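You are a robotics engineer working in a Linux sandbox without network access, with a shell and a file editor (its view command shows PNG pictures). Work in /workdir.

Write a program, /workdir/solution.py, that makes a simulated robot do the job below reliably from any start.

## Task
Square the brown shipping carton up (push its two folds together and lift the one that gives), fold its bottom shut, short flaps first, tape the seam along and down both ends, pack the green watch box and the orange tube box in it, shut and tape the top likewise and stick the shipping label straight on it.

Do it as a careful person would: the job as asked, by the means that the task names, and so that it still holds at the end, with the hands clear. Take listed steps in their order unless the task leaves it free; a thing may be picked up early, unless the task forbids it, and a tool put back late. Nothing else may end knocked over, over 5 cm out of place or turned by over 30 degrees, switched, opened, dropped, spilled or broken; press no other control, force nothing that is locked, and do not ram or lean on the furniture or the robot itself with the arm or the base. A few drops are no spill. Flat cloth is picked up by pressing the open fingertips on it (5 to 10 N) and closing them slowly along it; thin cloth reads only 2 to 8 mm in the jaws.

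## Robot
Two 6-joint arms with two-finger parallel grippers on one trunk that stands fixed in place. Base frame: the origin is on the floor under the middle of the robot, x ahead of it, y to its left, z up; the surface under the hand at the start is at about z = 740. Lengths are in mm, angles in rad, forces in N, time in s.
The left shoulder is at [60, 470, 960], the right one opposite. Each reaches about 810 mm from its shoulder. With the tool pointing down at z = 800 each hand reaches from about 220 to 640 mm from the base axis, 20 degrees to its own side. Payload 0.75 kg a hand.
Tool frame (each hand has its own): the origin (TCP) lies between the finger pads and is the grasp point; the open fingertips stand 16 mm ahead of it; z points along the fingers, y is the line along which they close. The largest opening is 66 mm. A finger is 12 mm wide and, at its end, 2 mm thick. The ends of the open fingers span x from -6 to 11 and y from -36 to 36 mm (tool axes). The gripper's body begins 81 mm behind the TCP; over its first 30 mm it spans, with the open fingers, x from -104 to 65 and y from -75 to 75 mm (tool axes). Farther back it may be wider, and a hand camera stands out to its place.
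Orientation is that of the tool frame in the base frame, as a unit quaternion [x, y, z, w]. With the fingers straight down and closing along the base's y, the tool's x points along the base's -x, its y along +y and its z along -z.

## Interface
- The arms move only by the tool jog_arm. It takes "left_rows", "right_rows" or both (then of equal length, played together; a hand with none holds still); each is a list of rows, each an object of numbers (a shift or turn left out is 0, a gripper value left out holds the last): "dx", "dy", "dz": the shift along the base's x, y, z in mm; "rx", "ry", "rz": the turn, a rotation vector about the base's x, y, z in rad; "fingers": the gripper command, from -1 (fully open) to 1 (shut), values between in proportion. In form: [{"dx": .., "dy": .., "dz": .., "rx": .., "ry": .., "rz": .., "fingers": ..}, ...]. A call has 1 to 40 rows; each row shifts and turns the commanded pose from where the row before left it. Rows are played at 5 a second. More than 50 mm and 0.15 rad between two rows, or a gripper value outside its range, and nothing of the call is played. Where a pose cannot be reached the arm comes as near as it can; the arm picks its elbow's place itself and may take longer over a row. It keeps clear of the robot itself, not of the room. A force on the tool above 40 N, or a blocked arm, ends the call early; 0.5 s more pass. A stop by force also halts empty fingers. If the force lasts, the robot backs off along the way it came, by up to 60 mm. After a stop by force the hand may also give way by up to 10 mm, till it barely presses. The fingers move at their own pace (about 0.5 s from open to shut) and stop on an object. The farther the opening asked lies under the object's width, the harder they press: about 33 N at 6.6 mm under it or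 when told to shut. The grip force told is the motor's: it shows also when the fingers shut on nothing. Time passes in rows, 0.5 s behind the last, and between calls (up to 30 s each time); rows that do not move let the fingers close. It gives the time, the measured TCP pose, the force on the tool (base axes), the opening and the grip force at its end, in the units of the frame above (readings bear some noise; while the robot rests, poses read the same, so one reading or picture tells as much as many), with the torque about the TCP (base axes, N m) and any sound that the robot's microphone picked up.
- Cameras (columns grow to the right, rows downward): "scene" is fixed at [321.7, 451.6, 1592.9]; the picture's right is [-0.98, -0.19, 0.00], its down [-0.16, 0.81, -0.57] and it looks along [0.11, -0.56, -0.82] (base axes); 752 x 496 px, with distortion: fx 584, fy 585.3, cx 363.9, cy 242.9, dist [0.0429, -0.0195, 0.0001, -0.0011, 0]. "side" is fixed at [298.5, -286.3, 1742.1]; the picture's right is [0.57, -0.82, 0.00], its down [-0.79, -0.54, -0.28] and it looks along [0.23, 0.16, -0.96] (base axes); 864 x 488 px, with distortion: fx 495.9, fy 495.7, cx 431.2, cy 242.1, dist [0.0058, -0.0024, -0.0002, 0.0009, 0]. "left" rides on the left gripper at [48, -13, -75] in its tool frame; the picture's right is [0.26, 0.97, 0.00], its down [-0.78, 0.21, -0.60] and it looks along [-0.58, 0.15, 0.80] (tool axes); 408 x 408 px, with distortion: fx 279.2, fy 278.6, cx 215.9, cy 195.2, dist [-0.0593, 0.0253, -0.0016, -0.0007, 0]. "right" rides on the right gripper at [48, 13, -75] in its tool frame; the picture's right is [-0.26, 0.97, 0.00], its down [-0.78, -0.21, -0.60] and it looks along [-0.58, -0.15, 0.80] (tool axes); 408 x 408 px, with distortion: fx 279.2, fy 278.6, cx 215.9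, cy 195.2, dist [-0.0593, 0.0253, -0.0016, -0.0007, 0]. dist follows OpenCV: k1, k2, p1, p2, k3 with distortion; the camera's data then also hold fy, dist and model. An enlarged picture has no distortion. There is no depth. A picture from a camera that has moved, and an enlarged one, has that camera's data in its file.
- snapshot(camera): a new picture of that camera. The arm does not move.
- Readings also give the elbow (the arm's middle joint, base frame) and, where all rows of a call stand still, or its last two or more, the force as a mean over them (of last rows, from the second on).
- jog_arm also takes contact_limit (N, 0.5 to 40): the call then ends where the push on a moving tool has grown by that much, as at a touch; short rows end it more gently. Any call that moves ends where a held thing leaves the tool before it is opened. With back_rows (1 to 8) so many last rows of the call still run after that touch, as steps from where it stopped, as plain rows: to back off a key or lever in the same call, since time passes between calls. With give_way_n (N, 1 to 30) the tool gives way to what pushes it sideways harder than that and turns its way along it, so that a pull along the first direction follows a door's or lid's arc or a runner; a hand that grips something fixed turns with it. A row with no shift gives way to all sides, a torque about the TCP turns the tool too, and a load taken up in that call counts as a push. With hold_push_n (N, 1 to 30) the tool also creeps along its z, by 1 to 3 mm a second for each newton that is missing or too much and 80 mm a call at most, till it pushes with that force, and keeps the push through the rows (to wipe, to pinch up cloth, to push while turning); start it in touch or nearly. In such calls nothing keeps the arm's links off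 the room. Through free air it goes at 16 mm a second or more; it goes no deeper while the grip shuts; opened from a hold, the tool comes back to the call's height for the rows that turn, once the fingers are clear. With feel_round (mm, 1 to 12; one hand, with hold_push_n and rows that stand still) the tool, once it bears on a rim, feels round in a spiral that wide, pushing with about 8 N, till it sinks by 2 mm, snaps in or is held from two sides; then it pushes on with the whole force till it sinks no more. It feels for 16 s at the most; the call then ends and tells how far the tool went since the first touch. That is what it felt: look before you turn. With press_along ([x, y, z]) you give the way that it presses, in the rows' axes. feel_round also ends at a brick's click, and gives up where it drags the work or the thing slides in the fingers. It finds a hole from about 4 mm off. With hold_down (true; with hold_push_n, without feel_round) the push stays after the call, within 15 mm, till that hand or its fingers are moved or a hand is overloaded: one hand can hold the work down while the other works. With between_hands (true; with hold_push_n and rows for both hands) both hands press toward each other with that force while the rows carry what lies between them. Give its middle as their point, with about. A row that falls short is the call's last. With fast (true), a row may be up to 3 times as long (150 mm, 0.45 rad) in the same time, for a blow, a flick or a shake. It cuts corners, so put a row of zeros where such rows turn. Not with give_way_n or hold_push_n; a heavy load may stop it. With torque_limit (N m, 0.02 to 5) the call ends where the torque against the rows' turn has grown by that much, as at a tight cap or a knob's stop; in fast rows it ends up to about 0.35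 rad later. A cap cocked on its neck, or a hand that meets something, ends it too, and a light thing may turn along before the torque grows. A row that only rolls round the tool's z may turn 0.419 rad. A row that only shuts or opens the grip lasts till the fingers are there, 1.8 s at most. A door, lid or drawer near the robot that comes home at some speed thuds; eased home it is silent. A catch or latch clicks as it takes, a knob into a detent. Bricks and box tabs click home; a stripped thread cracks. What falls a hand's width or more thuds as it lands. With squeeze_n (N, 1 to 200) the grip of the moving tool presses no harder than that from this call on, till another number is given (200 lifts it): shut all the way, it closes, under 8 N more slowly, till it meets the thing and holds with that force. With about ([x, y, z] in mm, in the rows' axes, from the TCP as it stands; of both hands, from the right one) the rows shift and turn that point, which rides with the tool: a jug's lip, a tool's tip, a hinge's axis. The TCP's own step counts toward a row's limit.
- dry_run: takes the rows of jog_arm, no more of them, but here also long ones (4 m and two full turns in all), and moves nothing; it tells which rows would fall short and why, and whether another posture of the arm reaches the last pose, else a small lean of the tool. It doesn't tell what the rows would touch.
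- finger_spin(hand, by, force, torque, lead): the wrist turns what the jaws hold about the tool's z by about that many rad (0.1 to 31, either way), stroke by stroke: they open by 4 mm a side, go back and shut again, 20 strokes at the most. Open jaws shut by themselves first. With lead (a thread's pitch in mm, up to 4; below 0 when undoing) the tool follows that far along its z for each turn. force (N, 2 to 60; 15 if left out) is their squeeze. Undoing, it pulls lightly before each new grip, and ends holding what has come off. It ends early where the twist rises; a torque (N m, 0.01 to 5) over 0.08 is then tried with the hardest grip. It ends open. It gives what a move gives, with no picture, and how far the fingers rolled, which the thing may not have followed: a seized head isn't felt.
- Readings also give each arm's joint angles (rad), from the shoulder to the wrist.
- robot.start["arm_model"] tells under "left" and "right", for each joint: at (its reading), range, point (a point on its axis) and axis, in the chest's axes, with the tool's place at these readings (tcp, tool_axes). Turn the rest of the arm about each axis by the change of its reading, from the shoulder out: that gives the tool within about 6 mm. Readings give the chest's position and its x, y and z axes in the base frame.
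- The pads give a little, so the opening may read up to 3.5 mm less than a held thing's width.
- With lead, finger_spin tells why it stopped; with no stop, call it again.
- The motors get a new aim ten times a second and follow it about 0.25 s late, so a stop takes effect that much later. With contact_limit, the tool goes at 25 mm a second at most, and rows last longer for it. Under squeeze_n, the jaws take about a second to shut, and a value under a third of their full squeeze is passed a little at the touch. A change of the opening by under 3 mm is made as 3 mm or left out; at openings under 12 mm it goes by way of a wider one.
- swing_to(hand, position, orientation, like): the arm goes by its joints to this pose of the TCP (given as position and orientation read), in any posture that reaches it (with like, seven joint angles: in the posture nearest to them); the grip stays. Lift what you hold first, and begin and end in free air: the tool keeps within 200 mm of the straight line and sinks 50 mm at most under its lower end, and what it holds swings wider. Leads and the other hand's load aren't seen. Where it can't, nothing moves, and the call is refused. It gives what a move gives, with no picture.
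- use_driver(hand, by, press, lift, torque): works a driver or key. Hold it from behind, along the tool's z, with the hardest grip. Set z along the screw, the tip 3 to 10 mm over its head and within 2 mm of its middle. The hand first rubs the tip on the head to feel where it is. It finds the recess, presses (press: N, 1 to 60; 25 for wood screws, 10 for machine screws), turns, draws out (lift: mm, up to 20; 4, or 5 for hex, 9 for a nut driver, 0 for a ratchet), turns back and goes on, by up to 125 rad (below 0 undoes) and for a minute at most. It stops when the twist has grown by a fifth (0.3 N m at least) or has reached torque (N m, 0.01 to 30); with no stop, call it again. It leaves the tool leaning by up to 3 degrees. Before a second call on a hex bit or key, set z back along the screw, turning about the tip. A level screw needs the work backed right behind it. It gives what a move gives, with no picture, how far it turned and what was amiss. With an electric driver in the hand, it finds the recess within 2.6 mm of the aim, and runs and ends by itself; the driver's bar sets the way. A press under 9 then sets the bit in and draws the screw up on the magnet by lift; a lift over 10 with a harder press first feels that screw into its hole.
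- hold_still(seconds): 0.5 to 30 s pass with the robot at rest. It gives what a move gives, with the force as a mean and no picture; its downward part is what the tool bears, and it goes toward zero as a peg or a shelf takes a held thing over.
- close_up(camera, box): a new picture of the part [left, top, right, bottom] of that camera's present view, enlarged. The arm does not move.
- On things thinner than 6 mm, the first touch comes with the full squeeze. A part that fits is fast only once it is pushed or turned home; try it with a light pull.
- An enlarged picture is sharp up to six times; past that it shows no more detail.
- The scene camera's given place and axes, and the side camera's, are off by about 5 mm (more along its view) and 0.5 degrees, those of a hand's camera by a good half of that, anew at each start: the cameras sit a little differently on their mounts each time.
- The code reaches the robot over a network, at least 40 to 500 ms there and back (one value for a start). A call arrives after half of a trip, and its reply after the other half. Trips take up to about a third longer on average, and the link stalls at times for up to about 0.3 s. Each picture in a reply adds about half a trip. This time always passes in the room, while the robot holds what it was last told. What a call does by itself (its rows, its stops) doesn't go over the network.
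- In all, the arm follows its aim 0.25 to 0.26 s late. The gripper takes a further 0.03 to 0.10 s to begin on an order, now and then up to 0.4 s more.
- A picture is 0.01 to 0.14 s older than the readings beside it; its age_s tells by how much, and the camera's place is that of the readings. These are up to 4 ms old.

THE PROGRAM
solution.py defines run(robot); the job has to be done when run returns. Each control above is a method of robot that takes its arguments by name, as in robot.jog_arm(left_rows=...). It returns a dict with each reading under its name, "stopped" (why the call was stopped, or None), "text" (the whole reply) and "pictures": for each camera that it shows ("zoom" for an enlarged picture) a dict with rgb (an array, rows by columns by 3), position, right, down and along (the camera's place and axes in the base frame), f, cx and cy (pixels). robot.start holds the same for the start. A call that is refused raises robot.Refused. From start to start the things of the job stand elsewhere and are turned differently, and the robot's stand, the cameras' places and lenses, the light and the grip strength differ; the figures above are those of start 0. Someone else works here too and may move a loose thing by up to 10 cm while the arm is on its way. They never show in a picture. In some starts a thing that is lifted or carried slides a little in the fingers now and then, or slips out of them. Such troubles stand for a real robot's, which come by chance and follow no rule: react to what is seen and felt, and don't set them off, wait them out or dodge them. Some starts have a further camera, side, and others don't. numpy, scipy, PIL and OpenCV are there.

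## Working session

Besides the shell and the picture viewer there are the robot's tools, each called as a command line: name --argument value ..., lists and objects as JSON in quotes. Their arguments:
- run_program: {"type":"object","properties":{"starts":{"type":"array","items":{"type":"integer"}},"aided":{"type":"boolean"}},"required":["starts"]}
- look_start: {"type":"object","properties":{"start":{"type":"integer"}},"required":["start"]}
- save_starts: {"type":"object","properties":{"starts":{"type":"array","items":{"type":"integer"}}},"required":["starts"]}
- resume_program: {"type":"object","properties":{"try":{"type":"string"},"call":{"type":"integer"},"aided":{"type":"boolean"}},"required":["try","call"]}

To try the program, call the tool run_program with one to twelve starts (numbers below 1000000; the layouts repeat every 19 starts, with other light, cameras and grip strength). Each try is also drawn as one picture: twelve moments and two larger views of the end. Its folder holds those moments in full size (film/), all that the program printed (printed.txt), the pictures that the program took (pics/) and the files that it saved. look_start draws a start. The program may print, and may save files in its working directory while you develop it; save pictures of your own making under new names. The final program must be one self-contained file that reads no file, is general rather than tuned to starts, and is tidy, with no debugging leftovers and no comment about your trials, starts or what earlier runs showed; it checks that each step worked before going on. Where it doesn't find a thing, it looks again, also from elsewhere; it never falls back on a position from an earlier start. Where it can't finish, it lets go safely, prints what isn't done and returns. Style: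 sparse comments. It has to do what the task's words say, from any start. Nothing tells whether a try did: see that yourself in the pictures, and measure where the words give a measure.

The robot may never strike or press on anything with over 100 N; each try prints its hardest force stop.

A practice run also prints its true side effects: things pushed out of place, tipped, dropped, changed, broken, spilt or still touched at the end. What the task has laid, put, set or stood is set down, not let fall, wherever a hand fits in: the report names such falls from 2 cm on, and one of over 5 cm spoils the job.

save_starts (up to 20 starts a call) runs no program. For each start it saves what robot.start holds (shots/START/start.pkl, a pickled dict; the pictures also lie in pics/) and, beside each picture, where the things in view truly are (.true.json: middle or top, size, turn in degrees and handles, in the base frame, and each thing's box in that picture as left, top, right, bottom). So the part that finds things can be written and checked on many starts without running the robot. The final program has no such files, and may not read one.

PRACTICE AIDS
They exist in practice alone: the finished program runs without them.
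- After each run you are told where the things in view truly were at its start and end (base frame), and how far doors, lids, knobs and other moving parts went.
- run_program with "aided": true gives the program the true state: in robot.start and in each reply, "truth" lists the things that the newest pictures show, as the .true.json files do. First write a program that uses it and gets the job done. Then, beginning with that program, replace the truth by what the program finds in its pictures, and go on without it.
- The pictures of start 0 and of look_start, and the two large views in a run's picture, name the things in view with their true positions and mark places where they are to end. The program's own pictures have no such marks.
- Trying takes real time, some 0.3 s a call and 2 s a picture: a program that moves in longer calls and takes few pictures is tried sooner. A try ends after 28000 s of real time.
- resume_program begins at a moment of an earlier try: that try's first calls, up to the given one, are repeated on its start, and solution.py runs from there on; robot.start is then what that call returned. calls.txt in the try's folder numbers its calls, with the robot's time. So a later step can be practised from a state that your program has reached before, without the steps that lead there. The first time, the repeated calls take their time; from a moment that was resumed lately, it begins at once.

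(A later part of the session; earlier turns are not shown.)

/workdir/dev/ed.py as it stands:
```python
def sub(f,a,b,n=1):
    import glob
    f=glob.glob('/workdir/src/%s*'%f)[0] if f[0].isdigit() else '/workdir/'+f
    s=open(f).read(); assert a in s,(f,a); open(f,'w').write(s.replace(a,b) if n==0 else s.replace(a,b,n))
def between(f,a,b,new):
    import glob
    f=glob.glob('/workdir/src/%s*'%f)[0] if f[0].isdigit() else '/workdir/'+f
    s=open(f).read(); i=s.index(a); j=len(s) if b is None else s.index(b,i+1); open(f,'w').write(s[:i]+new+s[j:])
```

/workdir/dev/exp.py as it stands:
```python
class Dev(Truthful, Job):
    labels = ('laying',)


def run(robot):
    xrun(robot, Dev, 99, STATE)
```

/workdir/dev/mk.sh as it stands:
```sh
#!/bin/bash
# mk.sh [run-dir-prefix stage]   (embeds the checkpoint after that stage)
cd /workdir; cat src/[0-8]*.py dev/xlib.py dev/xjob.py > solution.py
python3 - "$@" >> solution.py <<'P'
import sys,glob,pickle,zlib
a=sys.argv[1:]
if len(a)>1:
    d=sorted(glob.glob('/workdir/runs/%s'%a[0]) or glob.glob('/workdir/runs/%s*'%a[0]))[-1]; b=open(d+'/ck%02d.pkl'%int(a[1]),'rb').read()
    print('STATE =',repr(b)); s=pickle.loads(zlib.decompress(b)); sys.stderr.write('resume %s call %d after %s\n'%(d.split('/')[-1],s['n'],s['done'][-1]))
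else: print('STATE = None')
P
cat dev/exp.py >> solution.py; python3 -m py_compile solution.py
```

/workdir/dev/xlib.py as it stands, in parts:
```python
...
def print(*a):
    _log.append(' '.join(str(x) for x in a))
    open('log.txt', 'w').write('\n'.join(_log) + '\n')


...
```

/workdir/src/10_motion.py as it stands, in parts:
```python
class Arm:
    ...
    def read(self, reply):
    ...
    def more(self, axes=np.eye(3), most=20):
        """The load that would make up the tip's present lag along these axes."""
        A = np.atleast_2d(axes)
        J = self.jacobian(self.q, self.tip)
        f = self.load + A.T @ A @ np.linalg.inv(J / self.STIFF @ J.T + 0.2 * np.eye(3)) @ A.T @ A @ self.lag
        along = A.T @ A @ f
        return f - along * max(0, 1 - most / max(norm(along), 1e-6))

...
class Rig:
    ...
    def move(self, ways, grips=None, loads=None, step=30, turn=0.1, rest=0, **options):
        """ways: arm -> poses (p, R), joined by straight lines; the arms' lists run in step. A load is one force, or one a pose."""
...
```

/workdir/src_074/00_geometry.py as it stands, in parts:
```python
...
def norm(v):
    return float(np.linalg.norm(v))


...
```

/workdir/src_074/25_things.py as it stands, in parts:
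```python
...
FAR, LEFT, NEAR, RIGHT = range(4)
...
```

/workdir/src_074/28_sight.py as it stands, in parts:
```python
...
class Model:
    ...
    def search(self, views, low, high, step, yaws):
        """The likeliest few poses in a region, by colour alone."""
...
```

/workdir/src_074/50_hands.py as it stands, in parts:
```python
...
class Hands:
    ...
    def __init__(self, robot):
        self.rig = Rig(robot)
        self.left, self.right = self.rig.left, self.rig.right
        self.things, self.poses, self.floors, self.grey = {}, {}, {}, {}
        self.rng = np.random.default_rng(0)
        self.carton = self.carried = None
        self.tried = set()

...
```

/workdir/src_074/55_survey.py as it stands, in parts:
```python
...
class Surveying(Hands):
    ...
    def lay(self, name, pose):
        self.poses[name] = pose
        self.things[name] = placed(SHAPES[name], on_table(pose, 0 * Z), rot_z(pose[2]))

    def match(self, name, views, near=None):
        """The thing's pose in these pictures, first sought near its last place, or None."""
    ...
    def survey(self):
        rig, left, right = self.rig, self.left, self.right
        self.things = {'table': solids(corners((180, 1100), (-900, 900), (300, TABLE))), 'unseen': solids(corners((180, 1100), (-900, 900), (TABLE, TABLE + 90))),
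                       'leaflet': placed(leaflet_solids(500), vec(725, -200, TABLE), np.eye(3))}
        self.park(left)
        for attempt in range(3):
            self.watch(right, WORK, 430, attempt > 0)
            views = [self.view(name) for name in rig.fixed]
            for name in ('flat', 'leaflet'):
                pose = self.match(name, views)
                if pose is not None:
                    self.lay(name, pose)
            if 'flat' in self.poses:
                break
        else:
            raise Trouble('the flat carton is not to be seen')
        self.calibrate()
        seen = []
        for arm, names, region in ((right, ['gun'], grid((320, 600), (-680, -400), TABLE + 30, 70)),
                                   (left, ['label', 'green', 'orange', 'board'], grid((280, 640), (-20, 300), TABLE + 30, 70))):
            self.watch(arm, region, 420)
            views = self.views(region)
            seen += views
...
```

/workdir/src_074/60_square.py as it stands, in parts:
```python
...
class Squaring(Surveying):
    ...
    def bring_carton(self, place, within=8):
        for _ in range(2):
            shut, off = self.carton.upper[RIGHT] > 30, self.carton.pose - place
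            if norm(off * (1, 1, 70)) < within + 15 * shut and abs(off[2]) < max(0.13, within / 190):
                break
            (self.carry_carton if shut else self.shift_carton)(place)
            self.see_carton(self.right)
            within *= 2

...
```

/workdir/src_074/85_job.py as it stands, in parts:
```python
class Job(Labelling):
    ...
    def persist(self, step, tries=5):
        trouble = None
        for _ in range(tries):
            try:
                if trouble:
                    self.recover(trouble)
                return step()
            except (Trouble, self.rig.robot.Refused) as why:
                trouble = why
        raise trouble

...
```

```bash
cd /workdir && cut -c1-170 runs/074_start64/log.txt | head -24; ls runs/074_start64 | head; grep -E "^==|TROUBLE|planned|VISION|choose|match flat|flap " runs/074_start61/log.txt | cut -c1-150 | head -70
```

```text
== 0 find the things t=0 calls 0 cpu 0
  match flat    [ 439 -150]  292 views 2 clear 0.37 shown 2.0 like 0.95 err [-10   0] -0
  match leaflet [ 792 -172]   -8 views 2 clear 0.28 shown 1.9 like 0.55 
  match flat    [ 438 -150]  291 views 2 clear 0.37 shown 2.0 like 0.95 err [-11   0] -1
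  match leaflet [ 792 -172]   -8 views 2 clear 0.28 shown 1.9 like 0.55 
  match flat    [ 438 -150]  292 views 2 clear 0.38 shown 2.0 like 0.94 err [-11   0] -0
  match leaflet [ 792 -172]   -8 views 2 clear 0.29 shown 1.9 like 0.55 
TROUBLE the flat carton is not to be seen
trouble    t=17 L [ 298  560 1079] [1 0 0] R [ 321 -390 1061] [2 0 0] op 65.9 65.9 lw=2 [array([421., -81., 742.]), -68.0, 0]
  match flat    [ 438 -150]  292 views 2 clear 0.38 shown 2.0 like 0.95 err [-11   0] -0
  match leaflet [ 792 -172]   -8 views 2 clear 0.28 shown 1.9 like 0.56 
  match flat    [ 438 -150]  292 views 2 clear 0.37 shown 2.0 like 0.95 err [-11   0] -0
  match leaflet [ 792 -171]   -8 views 2 clear 0.28 shown 1.9 like 0.56 
  match flat    [ 438 -150]  292 views 2 clear 0.37 shown 2.0 like 0.95 err [-11   0] -0
  match leaflet [ 792 -171]   -8 views 2 clear 0.28 shown 1.9 like 0.56 
TROUBLE the flat carton is not to be seen
trouble    t=30 L [ 298  560 1080] [ 1  1 -1] R [ 176 -188 1024] [ 0 -3  0] op 65.9 65.9 lw=2 [array([421., -81., 742.]), -68.0, 0]
  match flat    [ 438 -150]  292 views 2 clear 0.37 shown 2.0 like 0.95 err [-11   0] -0
  match leaflet [ 792 -172]   -8 views 2 clear 0.28 shown 1.9 like 0.56 
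  match flat    [ 438 -150]  291 views 2 clear 0.38 shown 2.0 like 0.95 err [-11   0] -1
  match leaflet [ 792 -172]   -8 views 2 clear 0.28 shown 1.9 like 0.56 
  match flat    [ 439 -150]  292 views 2 clear 0.38 shown 2.0 like 0.95 err [-10   0] -0
  match leaflet [ 792 -171]   -8 views 2 clear 0.27 shown 1.9 like 0.56 
TROUBLE the flat carton is not to be seen
calls.txt
d001_flat.pkl
d002_leaflet.pkl
d003_flat.pkl
d004_leaflet.pkl
d005_flat.pkl
d006_leaflet.pkl
d007_flat.pkl
d008_leaflet.pkl
d009_flat.pkl
== 0 find the things t=0 calls 0 cpu 1
  match flat    [ 390 -342]  277 views 2 clear 0.56 shown 2.0 like 1.00 err [-1  9] -0
  match flat    [ 390 -343]  -83 views 2 clear 0.57 shown 1.8 like 1.00 err [-1  7] -0
== 1 square the carton t=82 calls 45 cpu 10
  match flat    [ 389 -348]  -83 views 3 clear 0.65 shown 2.8 like 1.00 err [0 0] -0
  flap 2 true -0.0
  planned (np.float64(2.542311373067696), array([ 410.  , -290.  ,   -0.91]))
  choose right rub room 12.0 (0, 0) [ 0.39  0.23  2.07 -0.08  0.82  1.8 ]
  match flat    [ 389 -348]  -83 views 2 clear 0.66 shown 1.3 like 1.00 err [-1  0] 0
  match flat    [ 428 -328]  -64 views 3 clear -0.03 shown 2.8 like 0.43 err [  2 -15] 16
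  match flat    [ 425 -313]  280 views 3 clear 0.65 shown 2.7 like 1.00 err [-1  0] 0
  planned (np.float64(2.542311373067696), array([ 410.  , -290.  ,   -0.91]))
  choose right rub room 12.0 (0, 90) [ 0.44  0.35  1.88 -0.08  0.89  0.22]
  match flat    [ 425 -313]  -80 views 2 clear 0.66 shown 1.2 like 1.00 err [-1  0] 0
  match flat    [ 428 -302]  -64 views 3 clear 0.42 shown 2.6 like 0.98 err [1 1] 3
  planned (np.float64(2.542311373067696), array([ 410.  , -290.  ,   -0.91]))
  choose right rub room 12.0 (0, 180) [ 0.46  0.37  1.85 -0.08  0.9  -1.6 ]
  match flat    [ 427 -303]  -67 views 3 clear 0.65 shown 1.4 like 0.98 err [0 0] 1
  match flat    [ 418 -306]  -66 views 3 clear 0.66 shown 2.7 like 0.99 err [0 1] 0
  planned (np.float64(2.542311373067696), array([ 410.  , -290.  ,   -0.91]))
  choose right rub room 12.0 (0, 180) [ 0.46  0.34  1.9  -0.08  0.88 -1.57]
  match flat    [ 418 -307]  -66 views 3 clear 0.65 shown 1.4 like 0.97 err [0 0] 0
  match flat    [ 420 -312]  -64 views 3 clear 0.66 shown 2.8 like 1.00 err [-1  0] -0
  planned (np.float64(2.542311373067696), array([ 410.  , -290.  ,   -0.91]))
  choose right rub room 12.0 (0, 90) [ 0.44  0.34  1.9  -0.08  0.88 -0.05]
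  match flat    [ 420 -312]  -64 views 2 clear 0.66 shown 1.3 like 1.00 err [-1  1] 0
  match flat    [ 425 -299]  -66 views 3 clear 0.51 shown 2.6 like 0.99 err [ 0 -1] 1
  planned (np.float64(2.542311373067696), array([ 410.  , -290.  ,   -0.91]))
  choose right rub room 12.0 (0, 90) [ 0.47  0.37  1.85 -0.08  0.9   0.01]
  match flat    [ 425 -298]  -67 views 2 clear 0.66 shown 1.2 like 1.00 err [-1  0] -0
  match flat    [ 418 -302]  -62 views 3 clear 0.65 shown 2.7 like 1.00 err [0 1] 0
  planned (np.float64(2.542311373067696), array([ 410.  , -290.  ,   -0.91]))
  choose right rub room 12.0 (0, 0) [ 0.47  0.35  1.89 -0.08  0.89  1.51]
  match flat    [ 418 -302]  -62 views 3 clear 0.65 shown 1.5 like 0.99 err [0 1] 1
  match flat    [ 417 -311]  -66 views 3 clear 0.65 shown 2.8 like 1.00 err [0 0] 0
  planned (np.float64(2.542311373067696), array([ 410.  , -290.  ,   -0.91]))
  choose right rub room 12.0 (0, 0) [ 0.45  0.33  1.91 -0.08  0.88  1.56]
  match flat    [ 418 -310]  -66 views 2 clear 0.66 shown 1.3 like 1.00 err [1 0] 0
  match flat    [ 415 -310]  -66 views 3 clear 0.59 shown 2.7 like 0.99 err [1 1] 1
  planned (np.float64(2.542311373067696), array([ 410.  , -290.  ,   -0.91]))
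  choose right rub room 12.0 (0, 90) [ 0.45  0.33  1.91 -0.08  0.88 -0.01]
  match flat    [ 415 -310]  -67 views 2 clear 0.66 shown 1.2 like 1.00 err [1 1] 0
  match flat    [ 422 -300]  -63 views 3 clear 0.66 shown 2.7 like 1.00 err [-1  0] 1
TROUBLE the flat carton could not be brought within reach
  match flat    [ 422 -300]  -63 views 3 clear 0.65 shown 2.7 like 1.00 err [0 0] 0
  flap 2 true -0.0
  planned (np.float64(2.542311373067696), array([ 410.  , -290.  ,   -0.91]))
  choose right rub room 12.0 (0, 90) [ 0.47  0.36  1.87 -0.08  0.9  -0.05]
  match flat    [ 422 -299]  -63 views 2 clear 0.66 shown 1.2 like 1.00 err [0 0] 1
  match flat    [ 420 -298]  -66 views 3 clear 0.65 shown 3.0 like 1.00 err [0 1] 1
  planned (np.float64(2.542311373067696), array([ 410.  , -290.  ,   -0.91]))
  choose right rub room 12.0 (0, 0) [ 0.48  0.36  1.87 -0.08  0.89  1.58]
  match flat    [ 421 -298]  -66 views 3 clear 0.65 shown 1.5 like 1.00 err [1 1] 1
  match flat    [ 417 -309]  -66 views 3 clear 0.53 shown 2.8 like 0.99 err [ 0 -1] 1
  planned (np.float64(2.542311373067696), array([ 410.  , -290.  ,   -0.91]))
  choose right rub room 12.0 (0, 90) [ 0.46  0.34  1.91 -0.08  0.88 -0.01]
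  match flat    [ 416 -308]  -67 views 2 clear 0.66 shown 1.3 like 1.00 err [-1  0] -0
  match flat    [ 416 -299]  -63 views 3 clear 0.66 shown 2.9 like 1.00 err [0 0] 0
  planned (np.float64(2.542311373067696), array([ 410.  , -290.  ,   -0.91]))
  choose right rub room 12.0 (0, 180) [ 0.48  0.35  1.89 -0.08  0.89 -1.61]
  match flat    [ 416 -300]  -63 views 3 clear 0.65 shown 1.4 like 0.98 err [ 0 -1] 0
  match flat    [ 415 -309]  -61 views 3 clear 0.66 shown 2.7 like 1.00 err [0 0] 0
  planned (np.float64(2.542311373067696), array([ 410.  , -290.  ,   -0.91]))
  choose right rub room 12.0 (0, 180) [ 0.46  0.33  1.91 -0.08  0.88 -1.66]
  match flat    [ 415 -309]  -61 views 2 clear 0.66 shown 1.3 like 1.00 err [0 0] 0
  match flat    [ 410 -308]  -60 views 3 clear 0.65 shown 2.8 like 1.00 err [0 0] 0
  planned (np.float64(2.542311373067696), array([ 410.  , -290.  ,   -0.91]))
  choose right rub room 12.0 (0, 90) [ 0.47  0.32  1.93 -0.08  0.87 -0.1 ]
  match flat    [ 410 -308]  -60 views 2 clear 0.67 shown 1.3 like 1.00 err [0 0] 0
  match flat    [ 420 -298]  -66 views 3 clear 0.49 shown 2.8 like 0.99 err [ 0 -1] 2
```

View /workdir/runs/074_start64/film.png

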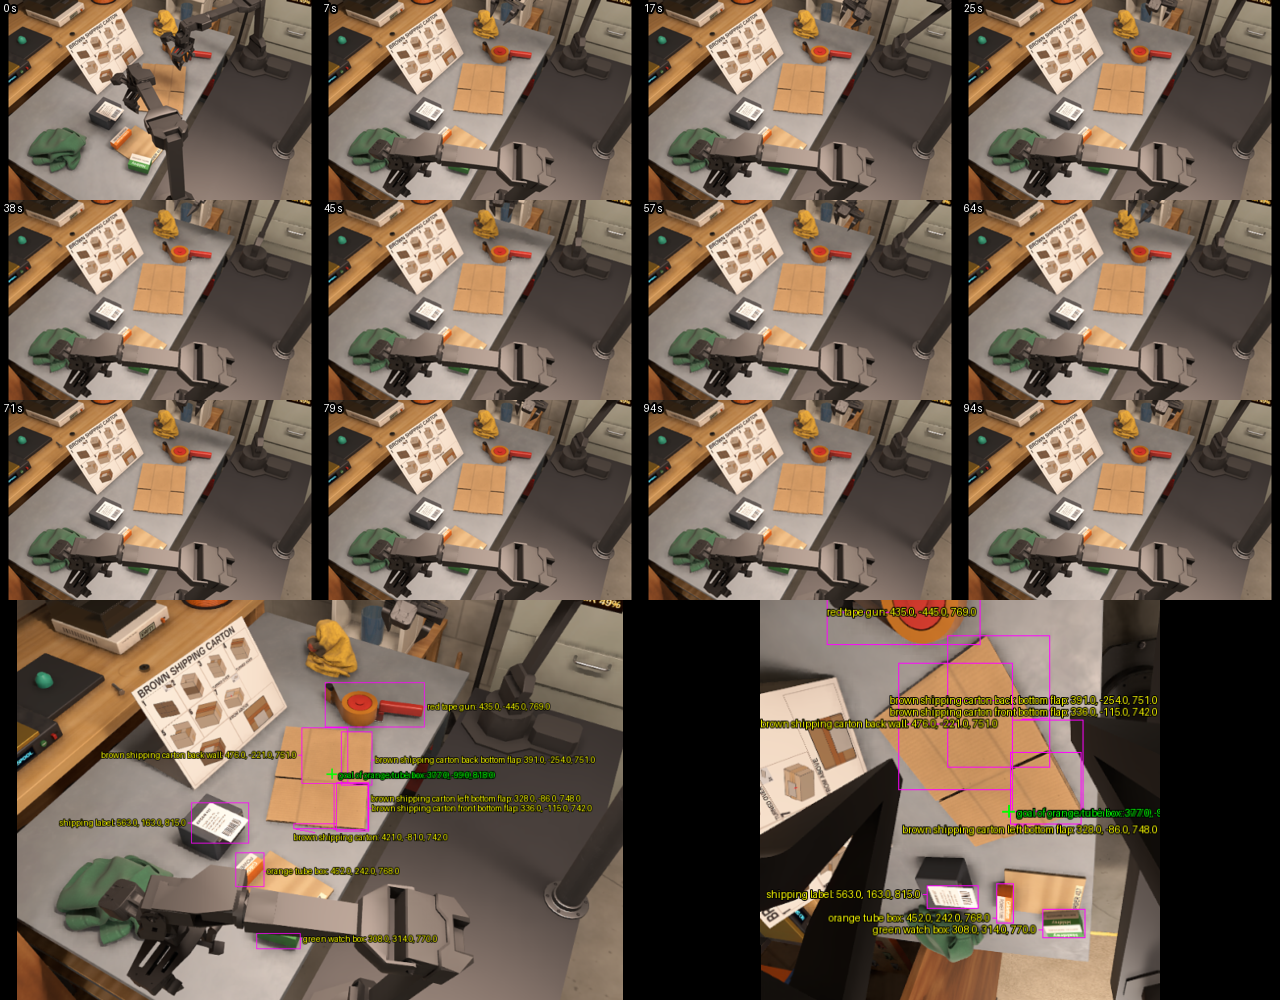

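```bash
cd /workdir && sed -n 1,160p src/60_square.py; grep -E "^==|TROUBLE|planned|VISION|flap |^seen|GAVE" runs/074_start61/log.txt | cut -c1-150 | uniq -c | tail -32
```

```text
PINCH_AT, PINCH_DEPTH = 25.0, 40.0


def on_raised_flap(pose, x, r, angle):
    return on_table(pose, np.stack(np.broadcast_arrays(x, -53 - r * math.cos(rad(angle)), 10.5 + r * math.sin(rad(angle))), -1))


class Squaring(Surveying):
    def flat_gap(self, poses):
        things = np.concatenate([s for name, s in self.things.items() if name not in ('flat', 'table')] + [TRUNK])
        flats = np.concatenate([block(on_table(pose, 15 * Z), rot_z(pose[2]), (SPAN, 258, 30)) for pose in poses])
        return min(gaps(flats, things).min(), min(pose[0] for pose in poses) - self.edge - 90)

    def drag(self, goal):
        """Open fingertips carry the flat carton along; rubbing round in small circles lets it turn with them."""
        rig, right, pose = self.rig, self.right, self.poses['flat']
        turn, right.tip = wrap(goal[2] - pose[2]), TIP

        def path(via, end, turn, ts):
            return np.column_stack([np.interp(ts, (0, 0.25, 0.75, 1), c) for c in zip(pose[:2], via, via, end)] + [pose[2] + turn * ts])

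        via = (pose + goal)[:2] / 2
        ts = np.linspace(0.12, 0.88, 4 + int(abs(turn) / 0.25))
        via = via + max(grid((-90, 90), (-90, 90), 0, 15)[:, :2], key=lambda d: min(30, self.flat_gap(path(via + d, goal[:2], turn, ts))) - 0.1 * norm(d))
        end, turn = (goal[:2], 1.1 * turn) if abs(turn) < 1.1 else (via, math.copysign(1, turn))
        loops = math.ceil(abs(turn) / 0.3 - 0.2)
        ts = np.linspace(0, 1, 10 * loops + 11)
        circles = np.array([rot_z(2 * math.pi * (loops + 1) * t)[:, 0] for t in ts]) * np.interp(ts, (0, 0.15, 0.9, 1), (0, 22, 22, 0))[:, None] * (loops > 0)
        poses = path(via, end, turn, ts)

        def rub(x, heading):
            way = [with_point(TIP, on_table(p, vec(x, 0, 12)) + c, fork(rot_z(p[2] + rad(heading))[:, 0], 90)) for p, c in zip(poses, circles)]
            return [(way[0][0] + 70 * Z, way[0][1])] + way

        _, way, q = self.choose(right, rub, [(x, h) for x in (0, 40, -40) for h in (90, 0, 180, 270)], self.around(right, ('flat', 'table')), opening=66, enough=12)
        self.travel(right, q, OPEN)
        self.still_there('flat')
        rig.move({right: [(way[1][0] + 8 * Z, None)]})
        rig.settle(right)
        rig.move({right: way[1:2]}, loads={right: -10 * Z}, rest=2)
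        rig.move({right: way[2:]}, step=16)
        rig.move({right: [(right.pose[0] + 5 * Z, None)]}, loads={right: 0 * Z}, step=2)
        self.leave(right, 80 * Z)
        self.lay('flat', poses[-1])
        self.find('flat', right, 1, 430)

    def raising(self, pose, pick):
        """The ways to hold the flat carton down, to lever its flap up and to pinch that."""
        left, right = self.left, self.right
        ex, ey = rot_z(pose[2])[:, :2].T

        def hold(x, pitch, turn):
            return [with_point(vec(6, 0, 16), on_table(pose, vec(x, -20, z)), fork(rot_z(turn) @ ex, pitch)) for z in (60, 10)]

        def lever(pitch):
            return [with_point(vec(0, -33, 16), on_table(pose, vec(48, y, z)), chisel(ey, pitch)) for y, z in ((-138, 60), (-138, 4.5), (-50, 75))]

        yield pick(right, lever, [(48,), (52,)], self.around(right, ('flat', 'table', 'arm')), opening=66, skip=FINGERS, enough=12)
        yield pick(left, hold, [(x, p, t) for x in (-95, -135) for t in (0.2, 0.4, 0, 0.55, -0.2) for p in (46, 52)], self.around(left, ('flat', 'arm')), opening=66, skip=FINGERS, enough=12)

    def bring_flat(self, plans, spare=0):
        """Slides the flat carton to where these plans leave the hands room."""
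        def room(pose, need):
            least = self.flat_gap([pose]) + 5 + spare * (pose is self.poses['flat'])
            for plan in plans(pose, self.best) if least > need else ():
                least = min(least, plan[0] + spare)
                if least <= need:
                    break
            return least

        for need in [4] * 4 + [2.2] * 5:
            pose = self.poses['flat']
            if room(pose, need) > need:
                return
            places = corners(range(410, 501, 15), range(-320, -100, 15), np.radians([-105, -98, -91, -84, -60, -52]))
            best = 0, None
            for place in sorted(places, key=lambda p: norm(p[:2] - pose[:2]) + 100 * abs(wrap(p[2] - pose[2])) + 200 * (p[2] > -1.3)):
                least = 99
                for d in ((0, 0, 0), (-8, 0, 0.05), (8, -8, -0.05), (0, 8, 0.05)):
                    least = min(least, room(place + d, best[0] + 0.5)) if least > best[0] + 0.5 else 0
                best = max(best, (least, place), key=lambda b: b[0] - 0.5 * (b[1] is place))
                if best[0] > 7:
                    break
            self.planned(best)
            if best[1] is None:
                break
            self.drag(best[1])
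        raise Trouble('the flat carton could not be brought within reach')

    def planned(self, what):
        pass

    def raise_flap(self):
        """The left hand holds the flat carton down while the right levers the upper long flap up."""
        rig, left, right, pose = self.rig, self.left, self.right, self.poses['flat']
        ex, ey = rot_z(pose[2])[:, :2].T
        left.tip, right.tip = vec(6, 0, 16), vec(0, -33, 16)

        def W(*P):
            return on_table(pose, vec(*P))

        (_, way, q), (_, held, q_held) = self.raising(pose, self.choose)
        self.travel(right, q, OPEN)
        self.travel(left, q_held, OPEN)
        self.still_there('flat')
        R = way[0][1]
        rig.move({left: [(held[1][0] + 10 * Z, None)], right: [way[1]]})
        rig.settle(left, right)
        rig.move({left: [held[1]], right: [with_point(right.tip, W(48, -137, 4.5), R)]}, loads={left: -22 * Z})
        rig.move({right: [with_point(right.tip, W(48, -123, 4.5), R)]}, step=5)
        for a in (6, 14, 24, 36, 48, 60, 72, 84, 90):
            c, s = math.cos(rad(a)), math.sin(rad(a))
            edge, n = W(48, -53 - FLAP * c, 8.7 + FLAP * s), ey * s + Z * c
            push = min(9, max(right.more(n) @ n, min(1, a / 22) * 6)) * n
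            steady = left.more([X, Y], 10) - (push - right.load) * (0.5, 0.5, 0)
            rig.move({right: [with_point(right.tip, edge + R[:, 2] * (8 + a / 12), R)], left: [(None, None)]}, loads={right: push, left: steady}, step=6)
        rig.move({right: [with_point(right.tip, W(48, y, z), R) for y, z in ((-90, 58), (-130, 75))], left: [(None, None)]},
                 loads={right: 0 * Z, left: -15 * Z}, step=12)
        rig.move({left: [(left.pose[0] + 4 * Z, None), held[0], (held[0][0] + 70 * Z - 70 * ex, None)]}, loads={left: 0 * Z})
        self.park(left)

    def see_raised_flap(self):
        pose, scores = self.find('flat', self.right, 1, 400), {}
        for angle in range(0, 80, 2):
            rim = on_raised_flap(pose, np.array([-27, -27, 177, 177]), np.array([25, FLAP, FLAP, 25]), angle)
            E = lines(zip(rim, rim[1:]))
            scores[angle] = sum(((clear - 0.1) * free).mean() for clear, free in (view.contrast(E[:, :3], E[:, 3:]) for view in self.seen))
        down, up = (max((a for a in scores if (a >= 20) == raised), key=scores.get) for raised in (False, True))
        return up if up > 20 and scores[up] > 0.68 * scores[down] else down

    def bending(self, pose, flip):
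        """The way to bend the pinched flap further, if it has come up too little."""
        return [(on_raised_flap(pose, PINCH_AT, PINCH_DEPTH, a), chisel(rot_z(pose[2])[:, 1], a, flip)) for a in (60, 76, 92, 76, 60, 44) if self.raised < 38]

    def pinching(self, pose, pick):
        before, at = (on_raised_flap(pose, PINCH_AT, r, max(self.raised, 34)) for r in (101, PINCH_DEPTH))

        def carry(flip, steeper):
            R = chisel(rot_z(pose[2])[:, 1], max(42, self.raised) + steeper, flip)
            return [(before, R), (at, R), *self.bending(pose, flip), (at + 130 * Z, R)] + self.righting(flip)

        yield pick(self.right, carry, [(f, s) for s in (0, 7) for f in (1, -1)], self.around(self.right, ('flat', 'table', 'arm')), opening=40, skip=FINGERS, enough=4)

    def pinch_flap(self):
        rig, right, pose = self.rig, self.right, self.poses['flat']
        right.tip = np.zeros(3)
        (self.flip, _), way, q = next(self.pinching(pose, functools.partial(self.choose, least=-8)))
        self.travel(right, q, -0.2)
        self.still_there('flat')
        rig.settle(right)
        rig.move({right: way[1:2]}, step=10)
        rig.go(right, grip=SHUT, rest=4)
        self.note('pinched')
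        if right.opening < 1:
            raise Trouble('the flap was missed')
        right.take(solids())
        if self.bending(pose, self.flip):
            rig.move({right: self.bending(pose, self.flip)}, loads={right: [-6 * Z] * 4 + [0 * Z] * 2}, turn=0.07)
      1 == 1 square the carton t=82 calls 45 cpu 10
      1   flap 2 true -0.0
      9   planned (np.float64(2.542311373067696), array([ 410.  , -290.  ,   -0.91]))
      1 TROUBLE the flat carton could not be brought within reach
      1   flap 2 true -0.0
      9   planned (np.float64(2.542311373067696), array([ 410.  , -290.  ,   -0.91]))
      1 TROUBLE the flat carton could not be brought within reach
      1   flap 0 true -0.0
      2   planned (np.float64(2.542311373067696), array([ 410.  , -290.  ,   -0.91]))
      1   flap 24 true 24.9
      2   planned (np.float64(8.573161153260003), array([ 455.  , -290.  ,   -1.71]))
      1 seen       t=696 op 0.0 66.0 [ 385 -180  922] yaw -0 tilt 0 skew 14 [  1   1  -1 -42] [ 0  1  1 -1]
      1 == 2 fold the far short flap of the bottom t=696 calls 439 cpu 60
      1 seen       t=729 R [   5 -165  247] [ 0  1 -2] op 0.0 65.8 [ 386 -158  922] yaw -8 tilt 0 skew 3 [ 66  -1  -1 -41] [0 1 1 0]
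      1   VISION FAIL
      1 seen       t=755 R [ 63 -85 269] [4 2 4] op 0.0 66.0 [ 385 -161  922] yaw -6 tilt 0 skew 4 [136  -1  -1 -41] [0 1 1 0]
      1 == 3 fold the near short flap of the bottom t=755 calls 477 cpu 66
      1 seen       t=778 R [  10 -137  281] [ 1 -1 -2] op 0.0 66.0 [ 368 -184  922] yaw -0 tilt 0 skew 3 [101  -1  -1 -42] [0 1 1 0]
      1 seen       t=810 R [-65 -92 209] [ 0  1 -2] op 0.0 65.8 [ 368 -184  922] yaw -0 tilt 0 skew 3 [ 86  -1  64 -42] [0 1 1 1]
      1 seen       t=831 R [ -31 -107  304] [ 1  1 -2] op 0.0 66.0 [ 358 -185  922] yaw -1 tilt 0 skew 3 [ 86  -1  95 -42] [0 1 1 1]
      1 == 4 fold the long flaps of the bottom and tape them t=831 calls 527 cpu 74
      1 seen       t=858 R [ -42 -106  228] [ 0  0 -1] op 0.0 65.5 [ 357 -196  922] yaw -1 tilt 0 skew 2 [ 86  18  86 -42] [0 0 1 2]
      1 seen       t=893 L [-3 -1  1] [-2  7 11] R [-145 -104  210] [ 0 -1 -2] op 0.0 65.5 [ 356 -214  922] yaw 5 tilt 0 skew 1 [90 90 90 90] [ 0 -1  1  6]
      1 TROUBLE the left hand cannot reach [ 358. -156.  941.]
      1 seen       t=1018 R [ 37 -40  83] [-2 -2 -2] op 0.0 65.8 [ 355 -213  922] yaw 6 tilt 0 skew 1 [91 90 91 90] [0 2 1 1]
      1 TROUBLE the left hand has no room
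      1 seen       t=1027 R [ -3 -93 123] [ 0  0 -1] op 0.0 65.8 [ 355 -213  922] yaw 6 tilt 0 skew 1 [91 90 91 90] [0 2 1 1]
      1 TROUBLE the left hand has no room
      1 seen       t=1033 R [ 22 -61 107] [ 0  0 -2] op 0.0 65.8 [ 355 -213  922] yaw 6 tilt 0 skew 1 [91 90 91 90] [0 2 1 1]
      1 TROUBLE the left hand has no room
      1 seen       t=1038 R [ 31 -31  82] [2 1 2] op 0.0 65.8 [ 355 -213  922] yaw 6 tilt 0 skew 1 [91 90 91 90] [0 2 1 1]
      1 GAVE UP the left hand has no room
```

View /workdir/runs/074_start61/film.png

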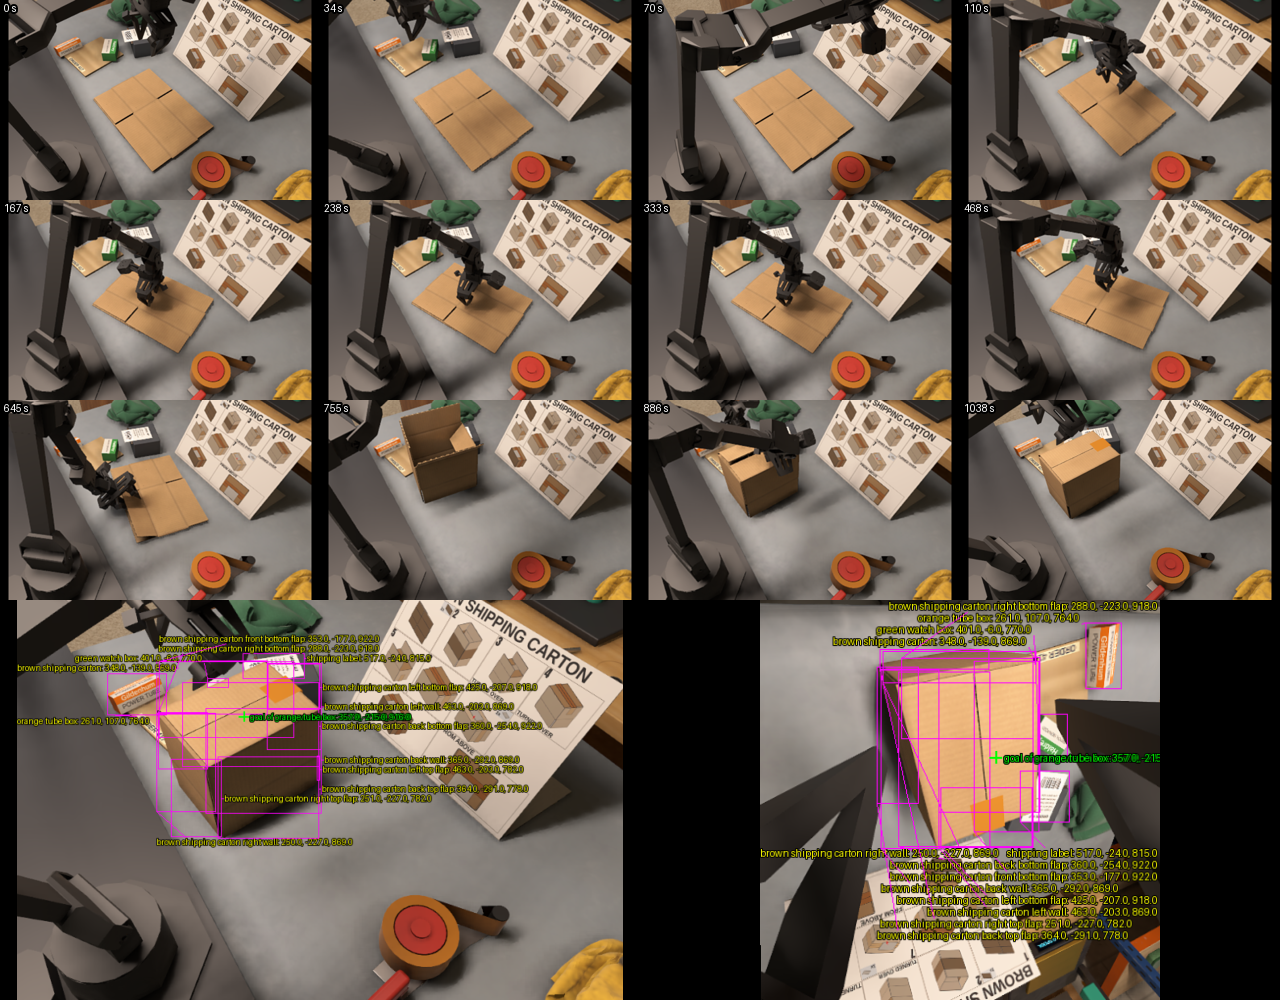

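```bash
cd /workdir && python3 - <<'E'
import glob,re,numpy as np
for d in sorted(glob.glob('runs/0[5-7]*')):
    try: L=open(d+'/log.txt').read().split('\n')
    except: continue
    out=[];last=None;goal=None
    M=lambda l:[float(x) for x in re.search(r'\[\s*(\S+)\s+(\S+)\]\s+(\S+)',l).groups()]
    i=0
    for i,l in enumerate(L):
        if l.startswith('  match flat'): last=M(l)
        if l.startswith('  planned') and 'array' in l and last:
            g=[float(x) for x in re.search(r'array\(\[(.*?)\]',l)[1].split(',')]
            ms=[];
            for k in L[i+1:]:
                if k.startswith('  match flat'): ms.append(M(k))
                elif not k.startswith(('  choose right rub','  NOTE','     pose')): break
            if len(ms)<2: continue
            w=lambda a:(a+180)%360-180
            out.append('%+d/%+d(%d,%d>%d,%d)'%(w(np.degrees(g[2])-last[2]),w(ms[-1][2]-last[2]),g[0]-last[0],g[1]-last[1],ms[-1][0]-g[0],ms[-1][1]-g[1]))
    if out and int(d[5:8])>=57: print(d[5:],' '.join(out[:9]))
E
```

```text
057_start1 +16/+7(98,-3>-3,2)
057_start10 +0/+1(45,15>-5,7) +0/+0(20,-7>-9,8)
057_start11 -3/-3(35,4>-5,2)
057_start15 -50/-51(-3,15>3,-4) -16/-14(-55,14>5,-11)
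057_start16 -8/-4(50,5>3,-5)
057_start3 -29/-30(2,5>7,-8) -12/-4(-26,12>3,-8) -8/-9(-3,8>10,-8)
057_start5 -1/+2(54,3>-10,4)
057_start7 -16/-21(8,-5>12,-5)
057_start8 -160/-25(13,35>-27,-16) -135/-10(27,16>-51,-12) -125/-50(51,12>-42,-51) -75/-51(42,51>-22,-72) -24/-24(22,72>4,-10)
057_start9 -32/-27(-3,2>6,0)
058_start38 +5/+4(9,5>6,-11)
058_start39 +17/+11(99,0>-11,5) +6/+6(11,-5>4,-8)
058_start41 -29/-29(4,1>8,-15) -14/-13(-29,19>14,-18) -15/-3(-48,2>2,-7) -12/-2(-2,7>3,-10) -10/-11(-3,10>5,-6) -12/-15(-39,-8>10,-11)
058_start43 -1/+3(54,3>-7,6)
058_start45 -16/-13(7,-3>4,-6)
058_start46 -159/-21(1,22>-17,-12) -138/-33(17,12>3,-16) -105/-36(-3,16>-18,-32) -69/-44(18,32>-9,-44) -25/-27(9,44>4,-6) -7/-5(-1,3>5,-7)
058_start48 +0/+1(45,14>-6,9)
058_start51 -16/-12(-3,6>2,-7)
058_start52 -35/-29(-1,6>0,3) -12/-14(-7,16>8,-12)
058_start55 -12/-7(-4,-2>0,-6) -5/-3(0,6>5,-10)
061_start39 +17/+16(99,0>-7,0)
061_start41 -29/-19(4,1>19,-5) -10/-1(-19,5>14,-8) -9/-2(-14,8>12,-2) -7/+1(-12,2>12,-12) -8/+5(-12,12>2,-10) -13/-3(-2,10>3,-9) -10/-3(-3,9>6,-13) -7/-10(-6,13>12,-16) +2/+2(-12,16>7,-7)
061_start43 -1/+3(54,2>-8,6)
061_start46 -159/-32(31,22>-42,-29) -127/-33(42,29>-14,-51) -94/-33(14,51>3,-51) -61/-45(-3,51>12,-3) -16/-5(-12,3>8,-7) -11/-13(-8,7>6,-1)
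061_start49 -3/-2(35,4>-4,-2) -12/-12(7,5>7,-10)
061_start52 -35/-19(-1,6>-1,6) -9/-13(1,9>9,-11) -18/-17(-35,12>8,-10) -12/-7(-38,2>7,-5) -5/-3(-7,5>7,-7) -12/-10(-33,-1>8,-9)
061_start54 -9/-9(60,7>-3,-4)
061_start55 -12/-4(-4,0>1,-10) -8/-7(-1,10>11,-9)
074_start57 +5/+3(7,5>7,-12)
074_start58 +17/+17(104,-3>1,-3)
074_start60 -29/-20(-1,-2>11,-11) -9/-12(-11,11>12,-13) -11/-19(-36,3>13,-11)
074_start61 +30/+3(21,58>15,-23) +27/+16(-15,23>18,-12) +11/-2(-18,12>8,-16) +13/+2(-8,16>10,-22) +11/-2(-10,22>15,-9) +13/+4(-15,9>8,-12) +9/-4(-8,12>7,-21) +13/+0(-7,21>5,-20) +13/+3(-5,20>12,-10)
074_start62 -1/-1(56,0>-5,2) -8/-7(-1,-8>7,-10)
074_start65 -120/-11(3,5>13,10) -109/-29(-13,-10>-10,-1) -80/-13(-5,1>3,20) -67/-33(-3,-20>-3,14) -34/-23(3,-14>0,1) -71/-16(-3,-29>-52,-34) -49/-18(52,4>-7,15) -31/-12(7,0>-8,21) -25/+0(8,-6>-13,23)
074_start66 -32/-25(-1,-1>2,-7)
074_start67 +0/+0(59,12>-6,7)
074_start68 -3/-2(35,3>-3,-2)
```

```bash
cd /workdir && python3 - <<'E'
exec(open('/workdir/dev/ed.py').read())
sub('60','(0, 22, 22, 0))','(0, 32, 32, 0))')
sub('60','key=lambda d: min(30, self.flat_gap','key=lambda d: min(36, self.flat_gap')
sub('60',"""loads={right: -10 * Z}, rest=2)
        rig.move({right: way[2:]}, step=16)
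""","""loads={right: -9 * Z}, rest=2)
        rig.move({right: way[2:]}, step=22, rest=1)
        for _ in range(2):
            rig.move({right: [(None, None)]}, loads={right: right.more([X, Y], 14)}, rest=2)
""")
sub('60',"""        for _ in range(2):
            shut, off = self.carton.upper[RIGHT] > 30, self.carton.pose - place
            if norm(off * (1, 1, 70)) < within + 15 * shut and""","""        within = min(within, 10) if self.retrying else within
        for _ in range(2):
            shut, off = self.carton.upper[RIGHT] > 30, self.carton.pose - place
            if norm(off * (1, 1, 70)) < within + 6 * shut and""")
sub('50',"self.tried = set()","self.tried, self.retrying = set(), False")
sub('85',"""            try:
                if trouble:""","""            try:
                self.retrying = trouble is not None
                if trouble:""")
sub('55',"""            for name in ('flat', 'leaflet'):
                pose = self.match(name, views)
                if pose is not None:
                    self.lay(name, pose)
""","""            for name in ('flat', 'leaflet'):
                for some in [views] + [[view] for view in views]:  # the cameras do not quite agree yet
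                    pose = self.match(name, some)
                    if pose is not None:
                        self.lay(name, pose)
                        break
""")
E
grep -n "bring_carton" src/*.py; dev/simall "1 4 8 11 0 3"; for i in 0 1 3 4 8 11; do echo "$i: $(grep -E 'TROUBLE|GAVE|Error|== end' /tmp/sim_$i.log | tail -1)"; done; dev/mk.sh
```

```text
src/60_square.py:295:    def bring_carton(self, place, within=8):
src/65_shut.py:139:            self.bring_carton(self.place, 20)
src/70_tape.py:155:            self.bring_carton(self.place, 25)
src/75_pack.py:134:        self.bring_carton(place)
src/75_pack.py:185:        self.bring_carton(place)
src/75_pack.py:204:                self.bring_carton(places[np.argmax(rooms)], within)
0: == end t=853 calls 417 cpu 13
1: == end t=825 calls 397 cpu 13
3: == end t=866 calls 423 cpu 13
4: == end t=890 calls 422 cpu 14
8: == end t=926 calls 442 cpu 20
11: == end t=833 calls 408 cpu 14
```

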